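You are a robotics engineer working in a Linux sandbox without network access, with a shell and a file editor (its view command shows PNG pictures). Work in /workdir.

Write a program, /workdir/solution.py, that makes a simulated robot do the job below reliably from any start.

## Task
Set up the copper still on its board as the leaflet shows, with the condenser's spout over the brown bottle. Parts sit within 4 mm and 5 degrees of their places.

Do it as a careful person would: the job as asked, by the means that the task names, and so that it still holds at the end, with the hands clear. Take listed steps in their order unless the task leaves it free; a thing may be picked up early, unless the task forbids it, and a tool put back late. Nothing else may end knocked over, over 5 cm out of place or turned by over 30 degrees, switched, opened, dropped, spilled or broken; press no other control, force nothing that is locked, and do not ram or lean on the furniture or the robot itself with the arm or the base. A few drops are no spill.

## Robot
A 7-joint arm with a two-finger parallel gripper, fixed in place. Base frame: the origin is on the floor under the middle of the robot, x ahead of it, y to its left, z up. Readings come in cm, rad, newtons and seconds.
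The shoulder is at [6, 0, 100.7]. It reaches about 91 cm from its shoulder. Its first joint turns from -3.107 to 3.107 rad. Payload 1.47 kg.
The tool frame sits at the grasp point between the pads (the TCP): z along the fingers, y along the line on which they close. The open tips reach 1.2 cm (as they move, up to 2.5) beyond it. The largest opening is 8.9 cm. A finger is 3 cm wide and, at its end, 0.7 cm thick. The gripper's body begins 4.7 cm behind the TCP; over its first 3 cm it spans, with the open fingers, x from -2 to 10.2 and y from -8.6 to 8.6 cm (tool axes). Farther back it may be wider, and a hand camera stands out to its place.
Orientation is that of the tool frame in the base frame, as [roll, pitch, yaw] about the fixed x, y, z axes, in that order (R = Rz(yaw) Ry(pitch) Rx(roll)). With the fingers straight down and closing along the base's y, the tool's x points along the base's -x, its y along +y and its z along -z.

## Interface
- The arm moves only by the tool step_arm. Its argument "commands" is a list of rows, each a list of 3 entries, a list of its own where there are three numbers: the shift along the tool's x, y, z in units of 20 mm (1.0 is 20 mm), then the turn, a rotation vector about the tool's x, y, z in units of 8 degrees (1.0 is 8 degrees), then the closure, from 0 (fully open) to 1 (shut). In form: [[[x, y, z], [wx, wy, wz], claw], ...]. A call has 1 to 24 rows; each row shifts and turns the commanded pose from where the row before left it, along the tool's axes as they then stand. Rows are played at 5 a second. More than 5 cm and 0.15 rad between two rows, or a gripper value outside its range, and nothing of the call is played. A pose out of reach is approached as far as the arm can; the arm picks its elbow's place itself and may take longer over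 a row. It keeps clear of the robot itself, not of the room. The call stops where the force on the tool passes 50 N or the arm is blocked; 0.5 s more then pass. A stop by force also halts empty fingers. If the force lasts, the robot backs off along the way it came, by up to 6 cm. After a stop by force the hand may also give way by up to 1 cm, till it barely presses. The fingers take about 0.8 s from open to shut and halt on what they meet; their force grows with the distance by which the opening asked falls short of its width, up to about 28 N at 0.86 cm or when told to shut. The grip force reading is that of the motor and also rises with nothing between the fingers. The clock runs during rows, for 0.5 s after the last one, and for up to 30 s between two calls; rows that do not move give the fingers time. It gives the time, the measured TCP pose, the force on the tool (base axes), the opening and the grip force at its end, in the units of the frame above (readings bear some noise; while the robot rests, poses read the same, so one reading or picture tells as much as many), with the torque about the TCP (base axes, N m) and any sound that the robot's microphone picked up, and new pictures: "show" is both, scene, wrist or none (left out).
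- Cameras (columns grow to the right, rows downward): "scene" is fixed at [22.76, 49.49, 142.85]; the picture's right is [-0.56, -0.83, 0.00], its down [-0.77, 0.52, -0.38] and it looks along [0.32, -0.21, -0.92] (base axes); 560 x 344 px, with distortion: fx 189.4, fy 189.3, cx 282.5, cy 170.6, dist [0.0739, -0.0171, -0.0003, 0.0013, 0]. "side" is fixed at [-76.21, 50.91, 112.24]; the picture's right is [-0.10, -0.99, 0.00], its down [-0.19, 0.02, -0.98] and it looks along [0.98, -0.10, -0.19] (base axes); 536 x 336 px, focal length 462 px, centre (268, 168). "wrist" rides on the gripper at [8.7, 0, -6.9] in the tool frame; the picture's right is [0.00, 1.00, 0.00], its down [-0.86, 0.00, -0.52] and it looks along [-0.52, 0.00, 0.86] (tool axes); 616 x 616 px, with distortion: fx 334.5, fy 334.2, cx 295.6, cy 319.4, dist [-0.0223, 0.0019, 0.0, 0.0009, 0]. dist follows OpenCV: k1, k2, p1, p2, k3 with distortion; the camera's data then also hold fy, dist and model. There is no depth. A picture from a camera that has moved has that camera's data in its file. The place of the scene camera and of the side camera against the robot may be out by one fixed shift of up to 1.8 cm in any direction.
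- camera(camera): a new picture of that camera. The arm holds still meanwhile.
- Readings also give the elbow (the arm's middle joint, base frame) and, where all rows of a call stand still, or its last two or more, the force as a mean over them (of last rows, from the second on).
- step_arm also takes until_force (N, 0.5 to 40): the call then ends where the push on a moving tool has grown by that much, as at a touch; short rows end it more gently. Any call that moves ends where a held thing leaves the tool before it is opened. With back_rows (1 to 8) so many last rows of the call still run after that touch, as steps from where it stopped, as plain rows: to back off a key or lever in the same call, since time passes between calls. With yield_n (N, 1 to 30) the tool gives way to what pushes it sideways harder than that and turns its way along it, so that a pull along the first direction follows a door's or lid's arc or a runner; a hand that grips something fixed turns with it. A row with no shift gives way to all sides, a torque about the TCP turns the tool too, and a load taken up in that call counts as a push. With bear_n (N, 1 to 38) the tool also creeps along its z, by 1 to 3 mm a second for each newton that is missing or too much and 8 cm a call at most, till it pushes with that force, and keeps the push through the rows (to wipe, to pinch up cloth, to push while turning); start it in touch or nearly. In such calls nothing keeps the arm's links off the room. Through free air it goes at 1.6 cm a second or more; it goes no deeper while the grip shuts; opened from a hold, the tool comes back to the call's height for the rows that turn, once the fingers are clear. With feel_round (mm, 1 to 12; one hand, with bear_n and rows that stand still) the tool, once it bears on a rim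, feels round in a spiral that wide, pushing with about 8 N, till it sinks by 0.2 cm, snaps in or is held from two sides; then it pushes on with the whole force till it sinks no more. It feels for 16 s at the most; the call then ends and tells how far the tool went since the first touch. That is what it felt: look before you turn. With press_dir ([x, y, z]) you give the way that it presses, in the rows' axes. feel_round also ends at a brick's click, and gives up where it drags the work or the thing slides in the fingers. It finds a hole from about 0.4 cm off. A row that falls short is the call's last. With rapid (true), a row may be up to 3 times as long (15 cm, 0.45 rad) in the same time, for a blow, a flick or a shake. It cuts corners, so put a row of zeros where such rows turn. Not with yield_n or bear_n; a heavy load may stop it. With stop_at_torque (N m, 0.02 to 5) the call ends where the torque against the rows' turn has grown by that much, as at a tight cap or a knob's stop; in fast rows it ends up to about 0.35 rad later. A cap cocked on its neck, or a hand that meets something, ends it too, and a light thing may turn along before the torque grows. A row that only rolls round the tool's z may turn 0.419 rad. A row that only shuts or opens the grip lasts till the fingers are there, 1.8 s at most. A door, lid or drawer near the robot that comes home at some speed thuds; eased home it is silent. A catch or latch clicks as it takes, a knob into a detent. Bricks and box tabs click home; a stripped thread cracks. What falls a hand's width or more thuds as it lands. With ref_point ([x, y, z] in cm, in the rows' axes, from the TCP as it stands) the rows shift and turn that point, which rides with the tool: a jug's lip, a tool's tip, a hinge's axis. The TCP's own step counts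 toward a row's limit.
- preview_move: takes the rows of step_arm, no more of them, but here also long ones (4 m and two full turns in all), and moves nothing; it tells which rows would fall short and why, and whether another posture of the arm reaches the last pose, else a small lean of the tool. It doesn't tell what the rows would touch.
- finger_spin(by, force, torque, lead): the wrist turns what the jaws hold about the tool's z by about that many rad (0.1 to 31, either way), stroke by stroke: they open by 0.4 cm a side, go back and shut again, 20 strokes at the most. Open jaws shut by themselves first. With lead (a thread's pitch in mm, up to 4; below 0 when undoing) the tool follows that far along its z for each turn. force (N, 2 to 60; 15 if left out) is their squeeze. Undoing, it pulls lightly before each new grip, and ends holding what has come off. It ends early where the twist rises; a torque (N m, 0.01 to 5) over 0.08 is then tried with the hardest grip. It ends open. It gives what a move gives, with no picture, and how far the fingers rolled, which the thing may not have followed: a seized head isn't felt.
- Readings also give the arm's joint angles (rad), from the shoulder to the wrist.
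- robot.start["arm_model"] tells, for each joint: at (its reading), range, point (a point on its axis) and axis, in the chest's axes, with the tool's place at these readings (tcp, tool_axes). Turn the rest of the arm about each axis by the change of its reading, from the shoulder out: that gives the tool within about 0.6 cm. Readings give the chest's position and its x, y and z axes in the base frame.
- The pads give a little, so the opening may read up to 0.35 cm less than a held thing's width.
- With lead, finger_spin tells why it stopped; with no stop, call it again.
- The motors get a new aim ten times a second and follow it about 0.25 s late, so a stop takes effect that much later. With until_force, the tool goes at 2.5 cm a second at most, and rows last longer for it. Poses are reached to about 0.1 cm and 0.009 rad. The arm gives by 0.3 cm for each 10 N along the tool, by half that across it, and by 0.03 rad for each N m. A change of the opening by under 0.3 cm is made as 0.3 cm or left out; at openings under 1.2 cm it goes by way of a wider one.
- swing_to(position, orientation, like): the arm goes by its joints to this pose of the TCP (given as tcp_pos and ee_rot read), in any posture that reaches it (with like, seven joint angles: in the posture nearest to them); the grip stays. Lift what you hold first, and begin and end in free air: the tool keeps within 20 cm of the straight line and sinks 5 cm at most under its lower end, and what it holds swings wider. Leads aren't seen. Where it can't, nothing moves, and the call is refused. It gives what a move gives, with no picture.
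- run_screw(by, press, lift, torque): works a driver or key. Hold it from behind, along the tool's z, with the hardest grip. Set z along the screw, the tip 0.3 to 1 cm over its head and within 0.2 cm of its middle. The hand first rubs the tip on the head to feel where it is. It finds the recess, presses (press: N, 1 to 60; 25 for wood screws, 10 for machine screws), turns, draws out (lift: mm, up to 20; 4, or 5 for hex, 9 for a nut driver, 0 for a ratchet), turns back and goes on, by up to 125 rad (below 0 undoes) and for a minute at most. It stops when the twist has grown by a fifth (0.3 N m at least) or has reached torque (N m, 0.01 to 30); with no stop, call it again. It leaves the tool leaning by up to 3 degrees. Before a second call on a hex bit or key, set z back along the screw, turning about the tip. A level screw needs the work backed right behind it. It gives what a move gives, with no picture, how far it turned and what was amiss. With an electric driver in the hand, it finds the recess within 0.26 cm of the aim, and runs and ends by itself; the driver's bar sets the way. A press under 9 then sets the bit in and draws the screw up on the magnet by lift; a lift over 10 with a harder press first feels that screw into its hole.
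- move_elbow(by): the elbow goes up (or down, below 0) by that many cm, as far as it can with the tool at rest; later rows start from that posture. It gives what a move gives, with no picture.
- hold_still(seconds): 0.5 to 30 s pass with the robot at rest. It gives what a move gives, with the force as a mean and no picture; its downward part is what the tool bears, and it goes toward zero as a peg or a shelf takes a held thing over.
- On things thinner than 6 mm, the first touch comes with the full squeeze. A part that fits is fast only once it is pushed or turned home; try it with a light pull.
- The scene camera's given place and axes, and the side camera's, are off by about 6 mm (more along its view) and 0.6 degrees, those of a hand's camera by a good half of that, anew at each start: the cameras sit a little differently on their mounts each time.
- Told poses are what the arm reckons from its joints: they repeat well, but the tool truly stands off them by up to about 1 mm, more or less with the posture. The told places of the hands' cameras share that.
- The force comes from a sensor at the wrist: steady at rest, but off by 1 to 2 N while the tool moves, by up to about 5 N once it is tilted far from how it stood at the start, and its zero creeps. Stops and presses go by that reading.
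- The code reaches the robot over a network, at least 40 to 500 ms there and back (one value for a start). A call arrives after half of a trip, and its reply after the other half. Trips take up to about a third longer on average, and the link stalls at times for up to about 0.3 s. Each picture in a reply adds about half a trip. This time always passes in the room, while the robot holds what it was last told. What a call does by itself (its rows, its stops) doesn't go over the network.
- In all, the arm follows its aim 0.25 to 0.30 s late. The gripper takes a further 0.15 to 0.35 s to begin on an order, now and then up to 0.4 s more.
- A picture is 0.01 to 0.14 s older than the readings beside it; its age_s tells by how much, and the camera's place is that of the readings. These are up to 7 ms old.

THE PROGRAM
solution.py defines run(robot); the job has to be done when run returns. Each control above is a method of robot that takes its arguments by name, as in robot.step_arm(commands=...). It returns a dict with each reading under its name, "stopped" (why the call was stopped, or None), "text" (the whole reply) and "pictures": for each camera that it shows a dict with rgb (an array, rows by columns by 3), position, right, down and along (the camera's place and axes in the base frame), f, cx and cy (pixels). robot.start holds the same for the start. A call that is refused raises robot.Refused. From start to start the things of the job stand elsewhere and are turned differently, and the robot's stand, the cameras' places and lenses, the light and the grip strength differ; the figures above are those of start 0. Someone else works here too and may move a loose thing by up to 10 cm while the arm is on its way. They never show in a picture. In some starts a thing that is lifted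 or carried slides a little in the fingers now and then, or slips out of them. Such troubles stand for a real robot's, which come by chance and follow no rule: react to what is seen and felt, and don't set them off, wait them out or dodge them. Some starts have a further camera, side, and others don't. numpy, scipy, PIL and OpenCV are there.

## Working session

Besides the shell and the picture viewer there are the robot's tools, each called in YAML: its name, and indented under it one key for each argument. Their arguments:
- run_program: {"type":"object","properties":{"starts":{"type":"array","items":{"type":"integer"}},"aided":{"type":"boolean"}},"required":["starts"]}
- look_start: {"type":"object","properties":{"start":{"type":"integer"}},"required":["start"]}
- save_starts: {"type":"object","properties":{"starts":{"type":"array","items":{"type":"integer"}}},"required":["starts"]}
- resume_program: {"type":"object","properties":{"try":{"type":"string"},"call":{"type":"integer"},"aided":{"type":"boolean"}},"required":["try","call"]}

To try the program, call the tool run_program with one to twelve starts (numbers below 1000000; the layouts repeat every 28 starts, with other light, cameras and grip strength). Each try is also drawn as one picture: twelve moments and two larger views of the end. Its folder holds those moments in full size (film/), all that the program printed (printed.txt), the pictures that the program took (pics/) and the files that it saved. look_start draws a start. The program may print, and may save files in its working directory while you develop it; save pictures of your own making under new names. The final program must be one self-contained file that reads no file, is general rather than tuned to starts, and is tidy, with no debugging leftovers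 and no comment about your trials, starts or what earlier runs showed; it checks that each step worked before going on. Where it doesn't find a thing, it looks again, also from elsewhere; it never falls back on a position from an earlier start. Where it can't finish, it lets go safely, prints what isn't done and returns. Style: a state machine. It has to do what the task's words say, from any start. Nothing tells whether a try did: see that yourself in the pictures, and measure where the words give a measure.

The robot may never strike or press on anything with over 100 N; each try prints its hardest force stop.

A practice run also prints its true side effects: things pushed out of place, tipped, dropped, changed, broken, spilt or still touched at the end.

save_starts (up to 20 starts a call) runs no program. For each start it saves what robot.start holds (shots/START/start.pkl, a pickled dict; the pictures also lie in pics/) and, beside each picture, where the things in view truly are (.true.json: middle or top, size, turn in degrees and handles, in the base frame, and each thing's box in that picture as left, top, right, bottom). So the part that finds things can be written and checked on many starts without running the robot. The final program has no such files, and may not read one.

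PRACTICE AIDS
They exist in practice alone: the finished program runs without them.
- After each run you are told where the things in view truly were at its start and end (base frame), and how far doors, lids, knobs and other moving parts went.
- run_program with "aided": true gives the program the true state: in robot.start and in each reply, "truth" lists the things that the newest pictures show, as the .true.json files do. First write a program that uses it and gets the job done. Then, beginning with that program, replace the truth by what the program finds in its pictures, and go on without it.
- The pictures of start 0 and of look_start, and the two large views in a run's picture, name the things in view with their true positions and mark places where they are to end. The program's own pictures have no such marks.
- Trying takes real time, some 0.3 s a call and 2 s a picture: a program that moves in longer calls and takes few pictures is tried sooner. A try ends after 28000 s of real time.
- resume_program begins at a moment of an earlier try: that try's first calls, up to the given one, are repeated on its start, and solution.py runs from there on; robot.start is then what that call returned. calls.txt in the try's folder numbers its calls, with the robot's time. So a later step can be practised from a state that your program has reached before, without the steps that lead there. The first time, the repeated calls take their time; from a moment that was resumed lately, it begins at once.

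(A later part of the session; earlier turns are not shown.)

View /workdir/view/a.jpg

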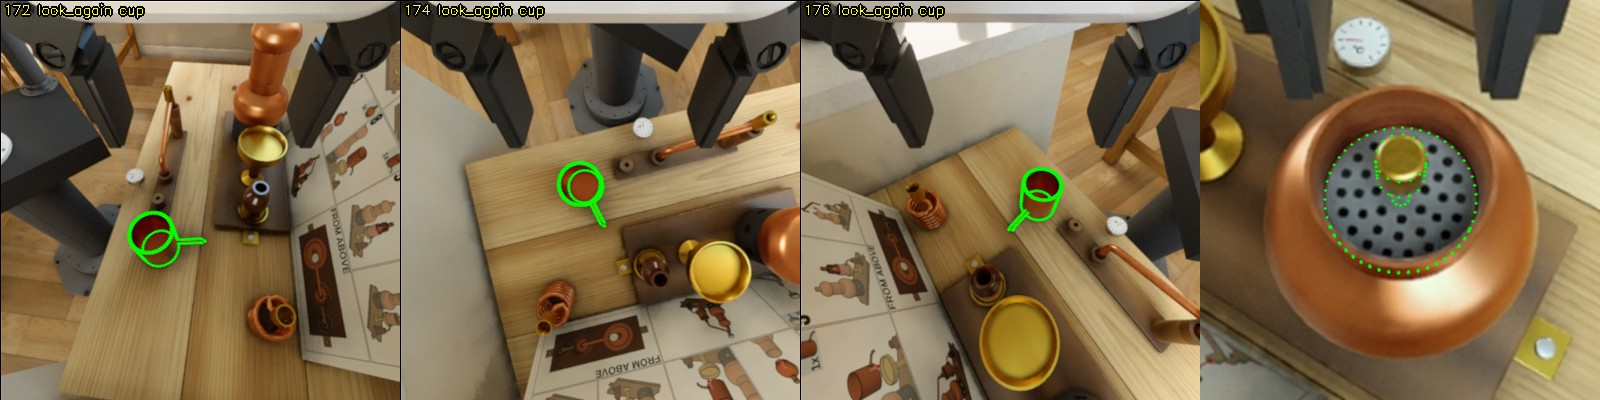

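```bash
cd /workdir; ls -la . src tools; wc -l src/*; cat src/10_geometry.py src/20_kit.py
```

```text
.:
total 108
drwxr-xr-x 10 agent agent  4096 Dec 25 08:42 .
drwxr-xr-x 22 root  root   4096 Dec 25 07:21 ..
drwxr-xr-x  2 agent agent  4096 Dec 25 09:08 __pycache__
drwxr-xr-x  2 agent agent  4096 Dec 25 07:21 pics
drwxr-xr-x 32 agent agent  4096 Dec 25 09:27 runs
drwxr-xr-x 30 agent agent  4096 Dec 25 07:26 shots
-rw-r--r--  1 agent agent 68224 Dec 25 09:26 solution.py
drwxr-xr-x  2 agent agent  4096 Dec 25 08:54 src
drwxr-xr-x  3 agent agent  4096 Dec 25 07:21 start0
drwxr-xr-x  2 agent agent  4096 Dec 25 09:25 tools
drwxr-xr-x  2 agent agent  4096 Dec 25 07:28 view

src:
total 116
drwxr-xr-x  2 agent agent  4096 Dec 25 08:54 .
drwxr-xr-x 10 agent agent  4096 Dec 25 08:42 ..
-rw-r--r--  1 agent agent 11395 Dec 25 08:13 10_geometry.py
-rw-r--r--  1 agent agent  6236 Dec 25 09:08 20_kit.py
-rw-r--r--  1 agent agent  8576 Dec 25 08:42 30_camera.py
-rw-r--r--  1 agent agent  4395 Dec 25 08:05 35_calibrate.py
-rw-r--r--  1 agent agent  2928 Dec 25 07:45 40_fit.py
-rw-r--r--  1 agent agent  7358 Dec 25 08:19 50_find.py
-rw-r--r--  1 agent agent  8188 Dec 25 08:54 55_bench.py
-rw-r--r--  1 agent agent  8232 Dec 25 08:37 60_arm.py
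-rw-r--r--  1 agent agent  5693 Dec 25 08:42 70_plan.py
-rw-r--r--  1 agent agent  4106 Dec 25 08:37 75_grips.py
-rw-r--r--  1 agent agent 13286 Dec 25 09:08 80_job.py
-rw-r--r--  1 agent agent    39 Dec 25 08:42 90_run.py

tools:
total 112
drwxr-xr-x  2 agent agent 4096 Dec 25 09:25 .
drwxr-xr-x 10 agent agent 4096 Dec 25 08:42 ..
-rw-r--r--  1 agent agent 1365 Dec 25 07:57 base.py
-rw-r--r--  1 agent agent 1217 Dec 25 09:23 brief.py
-rwxr-xr-x  1 agent agent  367 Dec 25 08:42 build.sh
-rw-r--r--  1 agent agent 2772 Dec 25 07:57 cam.py
-rw-r--r--  1 agent agent  176 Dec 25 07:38 corr1.npy
-rw-r--r--  1 agent agent 4570 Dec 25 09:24 dev.py
-rw-r--r--  1 agent agent 4302 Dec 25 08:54 devtail.py
-rw-r--r--  1 agent agent 1727 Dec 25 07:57 dims.py
-rw-r--r--  1 agent agent 1042 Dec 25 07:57 fit1.py
-rw-r--r--  1 agent agent  176 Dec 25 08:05 mount0.npy
-rw-r--r--  1 agent agent  176 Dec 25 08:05 mount11.npy
-rw-r--r--  1 agent agent  176 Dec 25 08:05 mount17.npy
-rw-r--r--  1 agent agent  176 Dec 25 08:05 mount2.npy
-rw-r--r--  1 agent agent  176 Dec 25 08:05 mount20.npy
-rw-r--r--  1 agent agent  176 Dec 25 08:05 mount23.npy
-rw-r--r--  1 agent agent  176 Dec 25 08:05 mount25.npy
-rw-r--r--  1 agent agent  176 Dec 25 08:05 mount27.npy
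-rw-r--r--  1 agent agent  176 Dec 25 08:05 mount3.npy
-rw-r--r--  1 agent agent  176 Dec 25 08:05 mount5.npy
-rw-r--r--  1 agent agent  176 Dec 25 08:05 mount8.npy
-rw-r--r--  1 agent agent 1848 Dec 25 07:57 rect.py
-rw-r--r--  1 agent agent  819 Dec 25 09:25 slides.py
-rw-r--r--  1 agent agent  697 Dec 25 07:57 summ.py
-rw-r--r--  1 agent agent  958 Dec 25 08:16 t_survey.py
  277 src/10_geometry.py
  122 src/20_kit.py
  169 src/30_camera.py
   89 src/35_calibrate.py
   70 src/40_fit.py
  135 src/50_find.py
  148 src/55_bench.py
  165 src/60_arm.py
  112 src/70_plan.py
   83 src/75_grips.py
  304 src/80_job.py
    4 src/90_run.py
 1678 total
import copy
import itertools
from collections import Counter
from dataclasses import dataclass

import cv2
import numpy as np
from scipy.interpolate import CubicSpline
from scipy.optimize import least_squares
from scipy.sparse.csgraph import dijkstra
from scipy.spatial import ConvexHull
from scipy.spatial.transform import Rotation

# ---------------------------------------------------------------------------
# Geometry (cm and rad throughout)
# ---------------------------------------------------------------------------

UP = np.array([0.0, 0.0, 1.0])
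rad = np.radians


def vec(*values):
    return np.array(values, float)


def norm(v):
    return np.sqrt(np.einsum("...i,...i->...", v, v))


def unit(v):
    return v / np.maximum(norm(v), 1e-9)[..., None]


def wrap(angle):
    return (angle + np.pi) % (2 * np.pi) - np.pi


def rotation(vector):
    return cv2.Rodrigues(np.asarray(vector, float))[0]


def angle_between(a, b):
    return float(np.arctan2(norm(np.cross(a, b)), a @ b))


def turn_onto(a, b):
    """The least rotation that takes direction a to direction b."""
    axis = np.cross(a, b)
    if norm(axis) < 1e-6:
        axis = np.cross(a, vec(0.6, 0.8, 0.1))
    return rotation(unit(axis) * angle_between(a, b))


def level(heading, length=1.0):
    return length * vec(np.cos(heading), np.sin(heading), 0.0)


class Pose:
    def __init__(self, p=(0, 0, 0), R=None):
        self.p = np.array(p, float)
        self.R = np.eye(3) if R is None else np.array(R, float)

    @staticmethod
    def upright(p, yaw=0.0):
        return Pose(p, rotation(UP * yaw))

    def __call__(self, points):
        return np.asarray(points, float) @ self.R.T + self.p

    def __matmul__(self, other):
        return Pose(self(other.p), self.R @ other.R)

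    def local(self, points):
        return (np.asarray(points, float) - self.p) @ self.R

    def inverse(self):
        return Pose(-self.p @ self.R, self.R.T)

    def shifted(self, by):
        return Pose(self.p + by, self.R)

    def turned(self, R, about):
        return Pose(about + R @ (self.p - about), R @ self.R)

    @property
    def axis(self):
        return self.R[:, 2]

    @property
    def yaw(self):
        return float(np.arctan2(self.R[1, 0], self.R[0, 0]))

    @property
    def lean(self):
        return angle_between(self.axis, UP)


def subdivide(points, spacing):
    """A polyline with points added so that no piece is longer than spacing."""
    points = np.asarray(points, float)
    pieces = [np.linspace(a, b, int(np.ceil(norm(b - a) / spacing - 1e-6)), endpoint=False)
              for a, b in zip(points, points[1:])]
    return np.vstack(pieces + [points[-1:]])


def curve(*points):
    """A smooth line through the points."""
    points = np.array(points, float)
    length = np.r_[0, np.cumsum(norm(np.diff(points, axis=0)))]
    return list(CubicSpline(length, points)(np.linspace(0, length[-1], int(length[-1] / 0.3) + 2)))


def circles(rings, spacing):
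    """Points round (radius, height) rings: the ring of each, and its way out and along."""
    counts = np.clip((2 * np.pi * rings[:, 0] / spacing).astype(int), 12, 72) * (rings[:, 0] > 0.05)
    ring = np.repeat(np.arange(len(rings)), counts)
    phi = np.concatenate([np.arange(n) * 2 * np.pi / max(n, 1) for n in counts])
    out = np.c_[np.cos(phi), np.sin(phi), 0 * phi]
    return out * rings[ring, :1] + UP * rings[ring, 1:], ring, out, np.cross(UP, out)


class Lathe:
    """A solid of revolution about z. Its (radius, height) outline runs up the outside."""

    CELL = 0.025

    def __init__(self, material, outline, at=(0, 0, 0)):
        self.material, self.at = material, vec(*at)
        self.outline = outline = np.array(outline, float)
        self.ring = subdivide(np.vstack([outline, outline[:1]]), 0.35)[:-1]
        step = np.roll(self.ring, -1, 0) - self.ring
        self.middle, self.way = self.ring + step / 2, unit(step)
        self.normal = self.way[:, ::-1] * [1, -1]
        self.corner = np.sum(self.way * np.roll(self.way, 1, 0), 1) < np.cos(rad(33))
        self.rim = circles(self.ring, 0.3)
        reach, low, high = outline[:, 0].max(), outline[:, 1].min(), outline[:, 1].max()
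        self.box = self.at + [[-reach, -reach, low], [reach, reach, high]]
        self.origin = vec(0, low - 2)
        solid = np.zeros((int((high - low + 4) / self.CELL), int((reach + 2) / self.CELL)), np.uint8)
        cv2.fillPoly(solid, [np.round((outline - self.origin) / self.CELL).astype(np.int32)], 1)
        self.field = self.CELL * (cv2.distanceTransform(1 - solid, cv2.DIST_L2, 5)
                                  - np.maximum(cv2.distanceTransform(solid, cv2.DIST_L2, 5) - 1, 0))

    def distance(self, points):
        q = points - self.at
        cell = np.stack([np.hypot(q[..., 0], q[..., 1]), q[..., 2] - self.origin[1]], -1) / self.CELL
        inside = np.clip(cell, 0, np.array(self.field.shape[::-1]) - 1)
        index = (inside + 0.5).astype(int)
        return self.field[index[..., 1], index[..., 0]] + norm(cell - inside) * self.CELL

    def contour(self, eye):
        """Points and tangents of the rims and of the outline seen from eye."""
        eye = eye - self.at
        points, ring, out, along = self.rim
        offset = self.normal[:, 1] * (eye[2] - self.middle[:, 1]) - self.normal[:, 0] * self.middle[:, 0]
        toward = out @ eye
        after = self.normal[ring, 0] * toward + offset[ring] > 0
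        before = self.normal[ring - 1, 0] * toward + offset[ring - 1] > 0
        shown = np.where(self.corner[ring], after | before, after != before)
        cosine = -offset / np.maximum(self.normal[:, 0] * np.hypot(eye[0], eye[1]), 1e-6)
        side = np.tile(np.flatnonzero((np.abs(cosine) < 1) & (self.normal[:, 0] > 0.2)), 2)
        phi = np.arctan2(eye[1], eye[0]) + np.arccos(cosine[side]) * np.repeat([1, -1], len(side) // 2)
        out = np.c_[np.cos(phi), np.sin(phi), 0 * phi]
        limb = out * self.middle[side, :1] + UP * self.middle[side, 1:]
        return (np.vstack([points[shown], limb]) + self.at,
                np.vstack([along[shown], out * self.way[side, :1] + UP * self.way[side, 1:]]))

    def surface(self):
        points, ring, out, _ = circles(self.middle[::2], 0.7)
        normal = self.normal[::2][ring]
        return points + self.at, out * normal[:, :1] + UP * normal[:, 1:]


class Tube:
    """A round bar along a polyline."""

    def __init__(self, material, radius, line):
        self.material, self.radius, self.line = material, radius, np.array(line, float)
        dense = subdivide(self.line, 0.3)
        self.middle, self.way = (dense[1:] + dense[:-1]) / 2, unit(np.diff(dense, axis=0))
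        self.box = np.array([self.line.min(0) - radius, self.line.max(0) + radius])

    def distance(self, points):
        start, step = self.line[:-1], np.diff(self.line, axis=0)
        q = points[..., None, :] - start
        share = np.clip(np.sum(q * step, -1) / np.sum(step * step, -1), 0, 1)
        return norm(q - share[..., None] * step).min(-1) - self.radius

    def contour(self, eye):
        across = unit(np.cross(self.way, eye - self.middle)) * self.radius
        return np.vstack([self.middle + across, self.middle - across]), np.vstack([self.way] * 2)

    def surface(self):
        middle, way = self.middle[::2], self.way[::2]
        u = unit(np.cross(way, vec(0.01, 1, 0)))
        normal = np.vstack([np.cos(a) * u + np.sin(a) * np.cross(way, u) for a in np.arange(6) * np.pi / 3])
        return np.tile(middle, (6, 1)) + self.radius * normal, normal


class Block:
    """A box between two corners."""

    def __init__(self, material, low, high, spacing=0.6):
        self.material, self.box, self.spacing = material, np.sort(np.array([low, high], float), 0), spacing

    def distance(self, points):
        q = np.abs(points - self.box.mean(0)) - (self.box[1] - self.box[0]) / 2
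        return norm(np.maximum(q, 0)) + np.minimum(q.max(-1), 0)

    def ticks(self, axis, spacing):
        edges = np.linspace(*self.box[:, axis], int(np.ceil(np.ptp(self.box[:, axis]) / spacing)) + 1)
        return (edges[1:] + edges[:-1]) / 2

    def contour(self, eye):
        lines = [np.array(list(itertools.product(
            *[self.ticks(k, self.spacing) if k == axis else self.box[:, k] for k in range(3)])))
            for axis in range(3)]
        return np.vstack(lines), np.repeat(np.eye(3), [len(line) for line in lines], 0)

    def surface(self):
        faces = [np.array(list(itertools.product(
            *[[self.box[end, k]] if k == axis else self.ticks(k, 2 * self.spacing) for k in range(3)])))
            for end in range(2) for axis in range(3)]
        return np.vstack(faces), np.repeat(np.vstack([-np.eye(3), np.eye(3)]), [len(f) for f in faces], 0)


class Shape:
    """A rigid thing made of solids."""

    def __init__(self, *solids):
        self.solids = solids
        corners = np.vstack([solid.box for solid in solids])
        self.bounds = Block(None, corners.min(0), corners.max(0))
        self.centre = self.bounds.box.mean(0)
        self.height = self.bounds.box[1, 2]
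        skins = [solid.surface() for solid in solids]
        points, normals = (np.vstack(column) for column in zip(*skins))
        materials = np.repeat([solid.material for solid in solids], [len(skin[0]) for skin in skins])
        bare = self.distance(points + 0.08 * normals) > 0.02
        self.skin, self.normals, self.materials = points[bare], normals[bare], materials[bare]

    def distance(self, points, within=0.3):
        """Signed distance to the surface, cut off at within."""
        flat = points.reshape(-1, 3)
        result = np.full(len(flat), float(within))
        for solid in self.solids:
            near = np.flatnonzero(((flat > solid.box[0] - within) & (flat < solid.box[1] + within)).all(1))
            if len(near):
                result[near] = np.minimum(result[near], solid.distance(flat[near]))
        return result.reshape(points.shape[:-1])

    def hides(self, points, eye):
        """Which points this shape covers as seen from eye."""
        ray = unit(eye - points)
        with np.errstate(divide="ignore", invalid="ignore"):
            crossing = (self.bounds.box[:, None] - points) / ray
        enter = np.maximum(np.nanmax(crossing.min(0), 1), 0.1)
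        leave = np.minimum(np.nanmin(crossing.max(0), 1), norm(eye - points))
        through = np.flatnonzero(leave > enter)
        hidden = np.zeros(len(points), bool)
        if len(through):
            steps = enter[through, None] + (leave - enter)[through, None] * np.linspace(0, 1, 40) ** 1.4
            probes = points[through, None] + steps[..., None] * ray[through, None]
            hidden[through] = self.distance(probes, 0.0).min(1) < -0.04
        return hidden

    def contour(self, eye):
        points, tangents = (np.vstack(column) for column in zip(*[s.contour(eye) for s in self.solids]))
        shown = ~self.hides(points, eye) & (self.distance(points, 0.0) > -0.04)
        return points[shown], tangents[shown]

    def face(self, eye):
        """Surface points seen from eye: place, material and the area each shows."""
        area = np.sum(self.normals * unit(eye - self.skin), 1)
        front = np.flatnonzero(area > 0.25)
        front = front[~self.hides(self.skin[front], eye)]
        return self.skin[front], self.materials[front], area[front]


# ---------------------------------------------------------------------------
# The kit. Each shape has its origin in the middle of its foot and z up.
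# ---------------------------------------------------------------------------

WOOD, WALNUT, COPPER, BRASS, IRON, GLASS, PALE = range(7)
OPEN = 8.87  # the hand's largest opening


def rod(material, radius, low, high, at=(0, 0, 0)):
    return Lathe(material, [(0, low), (radius, low), (radius, high), (0, high)], at)


def sleeve(material, outer, inner, low, high, at=(0, 0, 0)):
    return Lathe(material, [(inner, low), (outer, low), (outer, high), (inner, high)], at)


BURNER = Shape(
    Lathe(BRASS, [(0, 0), (2.42, 0), (2.42, 1.9), (2.32, 2.12), (1.06, 2.6), (1.06, 3.38), (0, 3.38)]),
    rod(PALE, 0.32, 3.38, 4.22))
BOTTLE = Shape(
    Lathe(GLASS, [(0, 0), (1.85, 0), (1.85, 4.95), (1.07, 6.15), (1.07, 7.2), (0.83, 7.2), (0.83, 3), (0, 3)]))
STOVE = Shape(sleeve(IRON, 4.3, 3.95, 0, 5.6))
POT = Shape(
    Lathe(COPPER, [(0, 0), (3.7, 0), (3.7, 0.8),
                   *curve((4.3, 0.8), (4.8, 1.8), (4.93, 2.8), (4.45, 4.5), (2.83, 5.85)),
                   (2.83, 7.8), (2.62, 7.8), (2.55, 5.6), (1.92, 5.6), (1.92, 5.3), (4.4, 3.5), (0, 0.4)]))
SIEVE = Shape(rod(PALE, 2.4, 0, 0.2), rod(PALE, 0.28, 0.2, 2.25), rod(BRASS, 0.68, 2.25, 3.58))
COLUMN = Shape(
    sleeve(BRASS, 2.39, 2.03, 0, 1.0),
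    Lathe(COPPER, [(2.03, 1.0), (2.8, 1.0), (2.82, 5.2), (2.64, 5.2), (2.52, 4.7), (2.52, 1.2), (2.03, 1.2)]))
HEAD = Shape(
    rod(BRASS, 2.4, 0, 1.0),
    Lathe(COPPER, [(0, 1), *curve((2.86, 1), (3.3, 1.8), (3.45, 2.55), (3.02, 3.65), (2.02, 4.42), (1.04, 5.13)),
                   (0.97, 5.62), (0, 5.62)]),
    Lathe(BRASS, [(0, 5.62), (0.96, 5.62), (0.96, 7.22), (0.83, 7.22), (0.64, 6.8), (0.64, 5.7), (0, 5.7)]))
CUP = Shape(
    Lathe(COPPER, [(0, 0), (2.89, 0), (2.89, 6.6), (2.68, 6.6), (2.63, 0.4), (0, 0.4)]),
    Tube(BRASS, 0.3, [(2.9, 0, 1.8), (6.0, 0, 1.3), (6.7, 0, 0.9), (6.75, 0, 0.3)]))
COIL = Shape(
    sleeve(COPPER, 2.4, 1.82, 0, 5.5),
    Lathe(BRASS, [(0, 6.9), (0.96, 6.9), (0.96, 9.02), (0.83, 9.02), (0.64, 8.6), (0.64, 7.4), (0, 7.4)]))
PIPE = Shape(
    Tube(COPPER, 0.52, [(0, 0, 5.5), (0, 0, 8.6), (0.2, 0, 9.15), (0.7, 0, 9.4), (1.3, 0, 9.3), (10.8, 0, 5.8),
                        (11.4, 0, 5.4), (11.6, 0, 4.8), (11.6, 0, 0.5)]),
    Lathe(BRASS, [(0, 9.45), (0.78, 9.45), (0.78, 11.78), (0.48, 11.78), (0.3, 11.4), (0.3, 9.6), (0, 9.6)],
          at=(1.55, 0, 0)))
DIAL = Shape(
    Lathe(PALE, [(0, 0), (0.2, 0.15), (0.2, 1.95), (0.58, 1.95), (0.58, 2.55), (1.48, 2.55), (1.48, 3.68), (0, 3.68)]))

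# The board's frame: origin under its middle, y along it to the burner's ring, x to the leaflet.
PLANK = Shape(Block(WALNUT, (-6.0, -14, 0), (6.0, 14, 1.6), 1.0))
BIG_RING = Shape(Lathe(BRASS, [(2.58, 0), (3.81, 0), (3.81, 0.38), (3.62, 0.72), (2.8, 0.72), (2.58, 0.38)]))
SMALL_RING = Shape(Lathe(BRASS, [(2.0, 0), (2.34, 0), (2.34, 0.72), (2.17, 0.72), (2.0, 0.35)]))
STAND = Shape(Lathe(BRASS, [(0, 0), (2.0, 0), (2.0, 0.38), (0.88, 1.15), (0.88, 7.5), (3.5, 7.5), (3.5, 9.1),
                            (3.3, 9.1), (3.05, 8.5), (3.05, 8.1), (0, 8.1)]))
FITTINGS = {"plank": (PLANK, (0, 0, 0)), "big ring": (BIG_RING, (0, 7.35, 1.6)),
            "stand": (STAND, (0, -4.18, 1.6)), "small ring": (SMALL_RING, (0, -11.13, 1.6))}
BOARD = Shape(PLANK.solids[0], *[Lathe(BRASS, shape.solids[0].outline, at)
                                 for shape, at in FITTINGS.values() if shape is not PLANK])

# The rack, in the frame of the pipe that stands in it.
RACK = Shape(
    Block(WALNUT, (-1.7, -1.7, -0.8), (18.4, 1.7, 0), 1.0),
    rod(WALNUT, 1.25, 0, 7.0), rod(WALNUT, 1.25, 0, 2.0, (11.6, 0, 0)), rod(WALNUT, 1.25, 0, 2.0, (16.7, 0, 0)))

# The leaflet's frame: origin in the middle of its lower edge, y along that edge, z up its face.
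LEAFLET = Shape(Block(PALE, (0, -21, 0), (0.4, 21, 30.5), 1.5))
LEAFLET_LEAN = rad(18.3)
LEAFLET_FOOT = Shape(Block(PALE, (0, -21, 0), (13, 21, 0.4), 5.0))

# What the arm keeps out of, in the board's frame. The surroundings: wall, window sill, counter and what is on it.
TABLE = Shape(Block(WOOD, (-22.8, -36.5, -5), (21.5, 37.2, 0), 50.0))
CLUTTER = Shape(Block(WOOD, (-22.8, -36.5, -5), (21.5, 37.2, 13), 50.0))
SURROUNDINGS = Shape(*[Block(WOOD, low, high, 50.0) for low, high in (
    ((21.4, -90, -5), (40, 90, 90)),
    ((15.4, 10.3, 21.7), (21.5, 90, 25.3)),
    ((-45, -90, -5), (21.5, -37.2, 18.4)),
    ((-35, -90, 18), (21.5, -46, 43)))])


@dataclass(frozen=True)
class Hold:
    """A round stretch of a part that the fingers can take, between the heights low and high."""
    width: float
    low: float
    high: float
    out: float = 0.0  # how far along the part's x the stretch lies
    aside: float = 0.0  # how far beside the part's axis the fingers close, to take a wall
    cost: float = 0.0

    @property
    def opening(self):
        return min(self.width + 1.6, OPEN)


@dataclass(frozen=True)
class Part:
    name: str
    shape: Shape
    base: str  # what it goes on
    seat: float  # the height of its foot over the foot of its base
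    depth: float  # how far it goes in
    holds: tuple
    keyed: bool = False  # whether its turn about its own axis matters


PARTS = {part.name: part for part in (
    Part("burner", BURNER, "big ring", 0.0, 0.72, (Hold(4.84, 0.9, 1.9),)),
    Part("bottle", BOTTLE, "small ring", 0.0, 0.72, (Hold(3.7, 2.9, 4.95), Hold(2.14, 6.15, 7.2, cost=0.5))),
    Part("stove", STOVE, "big ring", 0.0, 0.72, (Hold(8.6, 3.4, 5.6),)),
    Part("pot", POT, "stove", 4.8, 0.8, (Hold(5.66, 6.05, 7.8),)),
    Part("sieve", SIEVE, "pot", 5.6, 2.2, (Hold(1.36, 1.95, 3.58),)),
    Part("column", COLUMN, "pot", 6.8, 1.0, (Hold(5.64, 2.7, 5.2),)),
    Part("head", HEAD, "column", 4.2, 1.0, (Hold(1.92, 5.4, 7.22),)),
    Part("cup", CUP, "stand", 8.1, 1.0, (Hold(5.78, 4.0, 6.6),), keyed=True),
    Part("coil", COIL, "cup", 0.4, 6.2, (Hold(1.92, 7.0, 9.02),)),
    Part("pipe", PIPE, "coil", 7.4, 2.1, (Hold(1.56, 10.15, 11.78, out=1.55),), keyed=True),
    Part("thermometer", DIAL, "pipe", 9.8, 1.95, (Hold(2.96, 2.1, 3.68),)))}
PIPE_SPAN, WELL = 11.6, vec(1.55, 0, 0)
CUP_BODY, SPOUT = Shape(CUP.solids[0]), Shape(CUP.solids[1])
```

```bash
cd /workdir; cat src/30_camera.py src/35_calibrate.py src/40_fit.py
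```

```text
# ---------------------------------------------------------------------------
# Pictures
# ---------------------------------------------------------------------------

BINS = 12

# How each material looks, in logarithms of the colours. Brightness: mean, spread. Red over green: mean,
# change with brightness, spread. Green over blue: mean, change with brightness, with redness, spread.
PALETTE = np.array([
    [-0.05, 0.27, 0.20, -0.20, 0.06, 0.47, -0.11, 1.2, 0.08],  # WOOD
    [-0.75, 0.32, 0.33, -0.18, 0.08, 0.49, 0.15, 1.3, 0.10],  # WALNUT
    [-0.57, 0.42, 0.73, -0.45, 0.14, 0.77, 0.34, 1.0, 0.17],  # COPPER
    [-0.43, 0.44, 0.33, -0.30, 0.09, 1.19, 0.46, 2.0, 0.27],  # BRASS
    [-1.75, 0.44, 0.14, -0.03, 0.08, 0.19, 0.05, 0.9, 0.08],  # IRON
    [-1.53, 0.46, 0.53, 0.05, 0.17, 0.43, 0.19, 0.5, 0.15],  # GLASS
    [-0.05, 0.40, 0.02, -0.03, 0.07, 0.09, 0.00, 1.2, 0.08],  # PALE
], np.float32)


def sample(image, uv):
    """Values of an image between its pixels; uv has rows and columns of (u, v)."""
    return cv2.remap(image, uv.astype(np.float32), None, cv2.INTER_LINEAR, borderMode=cv2.BORDER_REPLICATE)


def finger_reach(width):
    """How far the finger tips stand beyond the TCP: they swing on links as they shut."""
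    return float(np.sqrt(5.5 ** 2 - (width / 2 - 0.89) ** 2) - 3.0)


class Mount:
    """How far the wrist camera truly sits from where it is said to be."""

    SPREAD = vec(0.006, 0.006, 0.006, 0.3, 0.3, 0.3)

    def __init__(self):
        self.error = np.zeros(6)

    def correct(self, told):
        return told @ Pose(self.error[3:], rotation(self.error[:3]))


class View:
    """One picture of the wrist camera."""

    def __init__(self, picture, tool, width, mount):
        self.rgb = np.ascontiguousarray(picture["rgb"])
        u, _, vt = np.linalg.svd(np.array([picture["right"], picture["down"], picture["along"]], float).T)
        self.told = Pose(picture["position"], u @ vt)
        self.K = np.array([[picture["f"], 0, picture["cx"]],
                           [0, picture.get("fy", picture["f"]), picture["cy"]], [0, 0, 1]], float)
        self.dist = np.array(picture.get("dist", np.zeros(5)), float)
        self.tool, self.width, self.mount = tool, width, mount
        self.maps = {}
        self.update()
        self.free = self.beside_hand()

    def update(self):
        self.pose = self.mount.correct(self.told)

    def imagined(self, tool):
        """What would be in sight with the hand at another pose."""
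        view = copy.copy(self)
        view.pose, view.tool = tool @ self.tool.inverse() @ self.pose, tool
        return view

    def project(self, points):
        c = self.pose.local(points)
        depth = np.maximum(c[..., 2], 0.5)
        x, y = np.clip(c[..., 0] / depth, -2, 2), np.clip(c[..., 1] / depth, -2, 2)
        k1, k2, p1, p2 = self.dist[:4]
        r2 = x * x + y * y
        gain = 1 + r2 * (k1 + k2 * r2)
        u = self.K[0, 0] * (x * gain + 2 * p1 * x * y + p2 * (r2 + 2 * x * x)) + self.K[0, 2]
        v = self.K[1, 1] * (y * gain + p1 * (r2 + 2 * y * y) + 2 * p2 * x * y) + self.K[1, 2]
        return np.stack([np.where(c[..., 2] > 0.5, u, -1e3), v], -1)

    def rays(self, uv):
        """Lines of sight through pixels, in the camera's axes."""
        flat = cv2.undistortPoints(np.asarray(uv, float).reshape(-1, 1, 2), self.K, self.dist).reshape(-1, 2)
        return np.c_[flat, np.ones(len(flat))]

    def beside_hand(self):
        """The pixels that the hand leaves free."""
        free = np.zeros(self.rgb.shape[:2], np.uint8)
        free[3:-3, 3:-3] = 1
        half, tip = self.width / 2, finger_reach(self.width)
        covers = [[(x, y, z) for x in (-2, 2.1) for y in (-5, 5) for z in (-6.5, -4.4)]]
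        for side in (-1, 1):
            covers.append([(x, side * (half + y), tip - z) for x in (-1.55, 1.55)
                           for y, z in ((-0.05, -0.1), (0.75, -0.1), (1.15, 1.8), (1.15, 4), (-0.05, 4))])
            covers.append([(x, side * (half + y), tip - z) for x in (-1.9, 1.9)
                           for y, z in ((0, 3.8), (1.4, 3.8), (4, 6.3), (-1.5, 7.3))])
        for cover in covers:
            cv2.fillConvexPoly(free, cv2.convexHull(self.project(self.tool(cover)).astype(np.int32)), 0)
        return cv2.erode(free, np.ones((5, 5), np.uint8)).astype(bool)

    def cover(self, thing):
        """Leave out the pixels that a held thing takes up."""
        free = self.free.astype(np.uint8)
        for solid in thing.shape.solids:
            uv = self.project(thing.pose(solid.surface()[0])).astype(np.int32)
            for patch in [uv[i:i + 1] for i in range(len(uv))] if isinstance(solid, Tube) else [uv]:
                cv2.fillConvexPoly(free, cv2.convexHull(patch), 0)
                cv2.polylines(free, [cv2.convexHull(patch)], True, 0, 24 if len(patch) == 1 else 10)
        self.free = free.astype(bool)
        self.maps.pop("edges", None)

    def pixel(self, uv):
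        """Flat index of the nearest pixel."""
        rows, columns = self.free.shape
        return (np.clip(uv[..., 1] + 0.5, 0, rows - 1).astype(np.int32) * columns
                + np.clip(uv[..., 0] + 0.5, 0, columns - 1).astype(np.int32))

    def shows(self, uv):
        return self.free.ravel()[self.pixel(uv)]

    def colours(self):
        """For each pixel, how likely each material is."""
        if "colours" not in self.maps:
            r, g, b = np.log(cv2.GaussianBlur(self.rgb.astype(np.float32), (0, 0), 1.2) + 8).reshape(-1, 3).T
            likeness = []
            for light, light_spread, red, red_slope, red_spread, yellow, slope, red_share, spread in PALETTE:
                brighter, redder = (r + g) / 2 - 5 - light, r - g - red
                apart = ((brighter / light_spread) ** 2 + ((redder - red_slope * brighter) / red_spread) ** 2
                         + ((g - b - yellow - slope * brighter - red_share * redder) / spread) ** 2)
                likeness.append((1 + apart / 4) ** -3.5 / (light_spread * red_spread * spread))
            self.maps["colours"] = (np.stack(likeness, 1) / (sum(likeness)[:, None] + 0.3)).astype(np.float16)
        return self.maps["colours"]

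    def gradients(self):
        """Colour gradients along u and v, as shares of the brightness nearby."""
        if "gradients" not in self.maps:
            image = cv2.GaussianBlur(self.rgb.astype(np.float32), (0, 0), 0.8)
            light = cv2.GaussianBlur(image.mean(2), (0, 0), 5)[..., None] + 30
            self.maps["gradients"] = [cv2.Sobel(image, cv2.CV_32F, *order) / (8 * light)
                                      for order in ((1, 0), (0, 1))]
        return self.maps["gradients"]

    def edges(self):
        """For each of BINS directions, how much more of an edge each pixel is than its surroundings."""
        if "edges" not in self.maps:
            gu, gv = self.gradients()
            uu, vv, uv = (cv2.GaussianBlur((a * b).sum(2), (0, 0), 0.8) for a, b in ((gu, gu), (gv, gv), (gu, gv)))
            strength = np.hypot(uu - vv, 2 * uv)
            direction = np.arctan2(2 * uv, uu - vv)
            strength = strength / (strength + 0.04 ** 2) * self.free
            layers = []
            for k in range(BINS):
                layer = strength * np.maximum(np.cos(direction - np.float32(2 * np.pi * k / BINS)), 0) ** 3
                layer = (layer - cv2.blur(layer, (21, 21))) * self.free
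                layers.append(np.clip(127 * layer, -127, 127).astype(np.int8).ravel())
            self.maps["edges"] = np.array(layers)
        return self.maps["edges"]

    def nearest_edge(self, uv, normal, reach):
        """Offset along the normal to the likeliest edge within reach pixels, and how clear it is."""
        steps = np.arange(-reach - 1, reach + 1.01, 0.5)
        line = uv[:, None] + steps[:, None] * normal[:, None]
        gu, gv = (sample(g, line) for g in self.gradients())
        nu, nv = normal[:, :1, None], normal[:, 1:, None]
        across, along = np.sum((gu * nu + gv * nv) ** 2, 2), np.sum((gv * nu - gu * nv) ** 2, 2)
        profile = np.sqrt(across) * (across / (across + along + 1e-12)) ** 2
        left, centre, right = profile[:, :-2], profile[:, 1:-1], profile[:, 2:]
        clear = centre / (centre + 0.04) * ((centre >= left) & (centre > right))
        best = np.arange(len(uv)), np.argmax(clear * np.exp(-(steps[1:-1] / reach) ** 2), 1)
        bend = np.minimum(left[best] - 2 * centre[best] + right[best], -1e-9)
        return steps[1:-1][best[1]] + np.clip(0.25 * (left[best] - right[best]) / bend, -0.5, 0.5), clear[best]


# ---------------------------------------------------------------------------
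# The camera's mount and the table's height, from spots that several pictures show
# ---------------------------------------------------------------------------

# A finger's edges as the camera sees them, from the middle of the pad's end.
FINGER_EDGES = [((1.1, 0, -0.12), (-1.1, 0, -0.12)), ((-1.4, 0, -0.4), (-1.4, 0, -2.2)),
                ((1.5, 0.3, -0.09), (1.5, 0.55, -0.09))]


def spots(view):
    if "spots" not in view.maps:
        finder = cv2.SIFT_create(1500, contrastThreshold=0.015, enable_precise_upscale=True)
        keys, marks = finder.detectAndCompute(cv2.cvtColor(view.rgb, cv2.COLOR_RGB2GRAY), view.free.astype(np.uint8))
        view.maps["spots"] = (view.rays([key.pt for key in keys]), marks) if len(keys) > 8 else None
    return view.maps["spots"]


def shared_spots(views):
    """For pairs of views, the lines of sight to the spots that both show."""
    pairs = []
    for a, b in itertools.combinations([view for view in views if spots(view)], 2):
        if norm(a.told.p - b.told.p) > 3:
            found = cv2.BFMatcher().knnMatch(spots(a)[1], spots(b)[1], k=2)
            index = np.array([(best.queryIdx, best.trainIdx) for best, second in found
                              if best.distance < 0.75 * second.distance])
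            if len(index) >= 8:
                pairs.append((a, b, spots(a)[0][index[:, 0]], spots(b)[0][index[:, 1]]))
    return pairs


def skew(a, b, from_a, from_b):
    """By how many pixels each two lines of sight miss one another."""
    base = b.pose.p - a.pose.p
    in_a, in_b = np.cross(base, from_b @ b.pose.R.T) @ a.pose.R, np.cross(base, from_a @ a.pose.R.T) @ b.pose.R
    return a.K[0, 0] * np.sum(from_a * in_a, 1) / np.hypot(norm(in_a[:, :2]), norm(in_b[:, :2]))


def meeting_points(a, b, from_a, from_b):
    u, v = unit(from_a @ a.pose.R.T), unit(from_b @ b.pose.R.T)
    across = np.cross(u, v)
    depth = np.sum(np.cross(b.pose.p - a.pose.p, v) * across, 1) / np.maximum(norm(across) ** 2, 1e-9)
    return (a.pose.p + depth[:, None] * u)[(depth > 0) & (norm(across) > 0.15)]


def finger_marks(views, reach):
    """Points on the open fingers' outline, where the views show them, and the outline's normals there."""
    blend = copy.copy(views[0])
    blend.rgb, blend.maps = np.mean([view.rgb for view in views], 0), {}
    corner = vec(0, blend.width / 2, finger_reach(blend.width))
    marks = []
    for side, edge in itertools.product((-1, 1), FINGER_EDGES):
        points = blend.tool((corner + np.linspace(*edge, 6)) * [1, side, 1])
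        uv = blend.project(points)
        normal = np.tile(unit(uv[-1] - uv[0])[::-1] * [1, -1], (len(uv), 1))
        marks.append((points, uv + blend.nearest_edge(uv, normal, reach)[0][:, None] * normal, normal))
    return [np.vstack(column) for column in zip(*marks)]


def calibrate(mount, views):
    """Correct the mount till the views, all taken with the hand open, agree. Returns the spots' places."""
    def apply(error):
        mount.error = error.copy()
        for view in views:
            view.update()

    def misfit(error, chosen, points, uv, normal):
        apply(error)
        fingers = np.sum((views[0].project(points) - uv) * normal, 1)
        return np.concatenate([skew(*pair) for pair in chosen] + [fingers] * 4 + [error / Mount.SPREAD] * 4)

    pairs, chosen = shared_spots(views), []
    for gate, scale, reach in ((12, 3, 24), (4, 1.2, 10), (2, 0.6, 4), (1.5, 0.5, 3)):
        kept = [np.abs(skew(*pair)) < gate for pair in pairs]
        chosen = [(a, b, p[keep], q[keep]) for (a, b, p, q), keep in zip(pairs, kept) if keep.sum() >= 8]
        apply(least_squares(misfit, mount.error, args=(chosen, *finger_marks(views, reach)),
                            loss="cauchy", f_scale=scale, x_scale=Mount.SPREAD).x)
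    return np.vstack([np.zeros((0, 3))] + [meeting_points(*pair) for pair in chosen])


def table_height(points):
    """The height at which the spots crowd most, between knee and chest."""
    heights = points[(points[:, 2] > 45) & (points[:, 2] < 100), 2]
    if len(heights) < 10:
        return None
    crowd = np.exp(-((heights[:, None] - heights[::1 + len(heights) // 800]) / 0.5) ** 2).sum(0)
    height = heights[::1 + len(heights) // 800][crowd.argmax()]
    return float(np.median(heights[np.abs(heights - height) < 0.6]))


# ---------------------------------------------------------------------------
# Fitting shapes to pictures
# ---------------------------------------------------------------------------

@dataclass
class Thing:
    shape: Shape
    pose: Pose

    @property
    def centre(self):
        return self.pose(self.shape.centre)

    def hides(self, points, eye):
        return self.shape.hides(self.pose.local(points), self.pose.local(eye))

    def distance(self, points, within):
        return self.shape.distance(self.pose.local(points), within)


def in_sight(view, points, others):
    seen = view.shows(view.project(points))
    for other in others:
        if seen.any():
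            seen[seen] = ~other.hides(points[seen], view.pose.p)
    return seen


def visible_contour(view, thing, others=()):
    """The contour points that the view should show, in the thing's frame, and their normals in the picture."""
    points, tangents = thing.shape.contour(thing.pose.local(view.pose.p))
    seen = in_sight(view, thing.pose(points), others)
    points, tangents = points[seen], tangents[seen]
    along = unit(view.project(thing.pose(points + 0.02 * tangents)) - view.project(thing.pose(points)))
    return points, along[:, ::-1] * [1, -1]


def moved(pose, change, pivot):
    """A pose shifted by change[:3] and turned about pivot by change[3:]."""
    return pose.turned(rotation(change[3:]), pivot).shifted(change[:3])


def refine(thing, views, slack, others=(), reaches=(5, 3, 3, 2, 2), axes=np.eye(3)):
    """Draw a thing's contour onto the edges nearby.

    slack tells how far it may shift along and turn about each of the axes."""
    spread = np.kron(np.eye(2), axes) * np.asarray(slack, float)
    contours = [(view, *visible_contour(view, thing, others)) for view in views]
    contours = [c for c in contours if len(c[1]) >= 8]
    amount, pose = np.zeros(6), thing.pose
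    for reach in reaches if contours else ():
        rows, offsets, weights = [], [], []
        for view, points, normal in contours:
            placed = pose(points)
            uv = view.project(placed)
            offset, clear = view.nearest_edge(uv, normal, reach)
            push = np.stack([np.sum((view.project(placed + 0.01 * e) - uv) * normal, 1) for e in np.eye(3)], 1) / 0.01
            rows.append(np.c_[push, np.cross(placed - thing.centre, push)] @ spread)
            offsets.append(offset)
            weights.append(clear ** 2)
        rows, offsets, weights = np.vstack(rows), np.concatenate(offsets), np.concatenate(weights)
        step = np.zeros(6)
        for _ in range(4):
            trust = 0.3 * weights / (1 + ((offsets - rows @ step) / (0.35 * reach)) ** 2)
            step = np.linalg.solve(rows.T @ (rows * trust[:, None]) + np.eye(6), rows.T @ (trust * offsets) - amount)
        amount += step
        pose = moved(thing.pose, spread @ amount, thing.centre)
    return Thing(thing.shape, pose)
```

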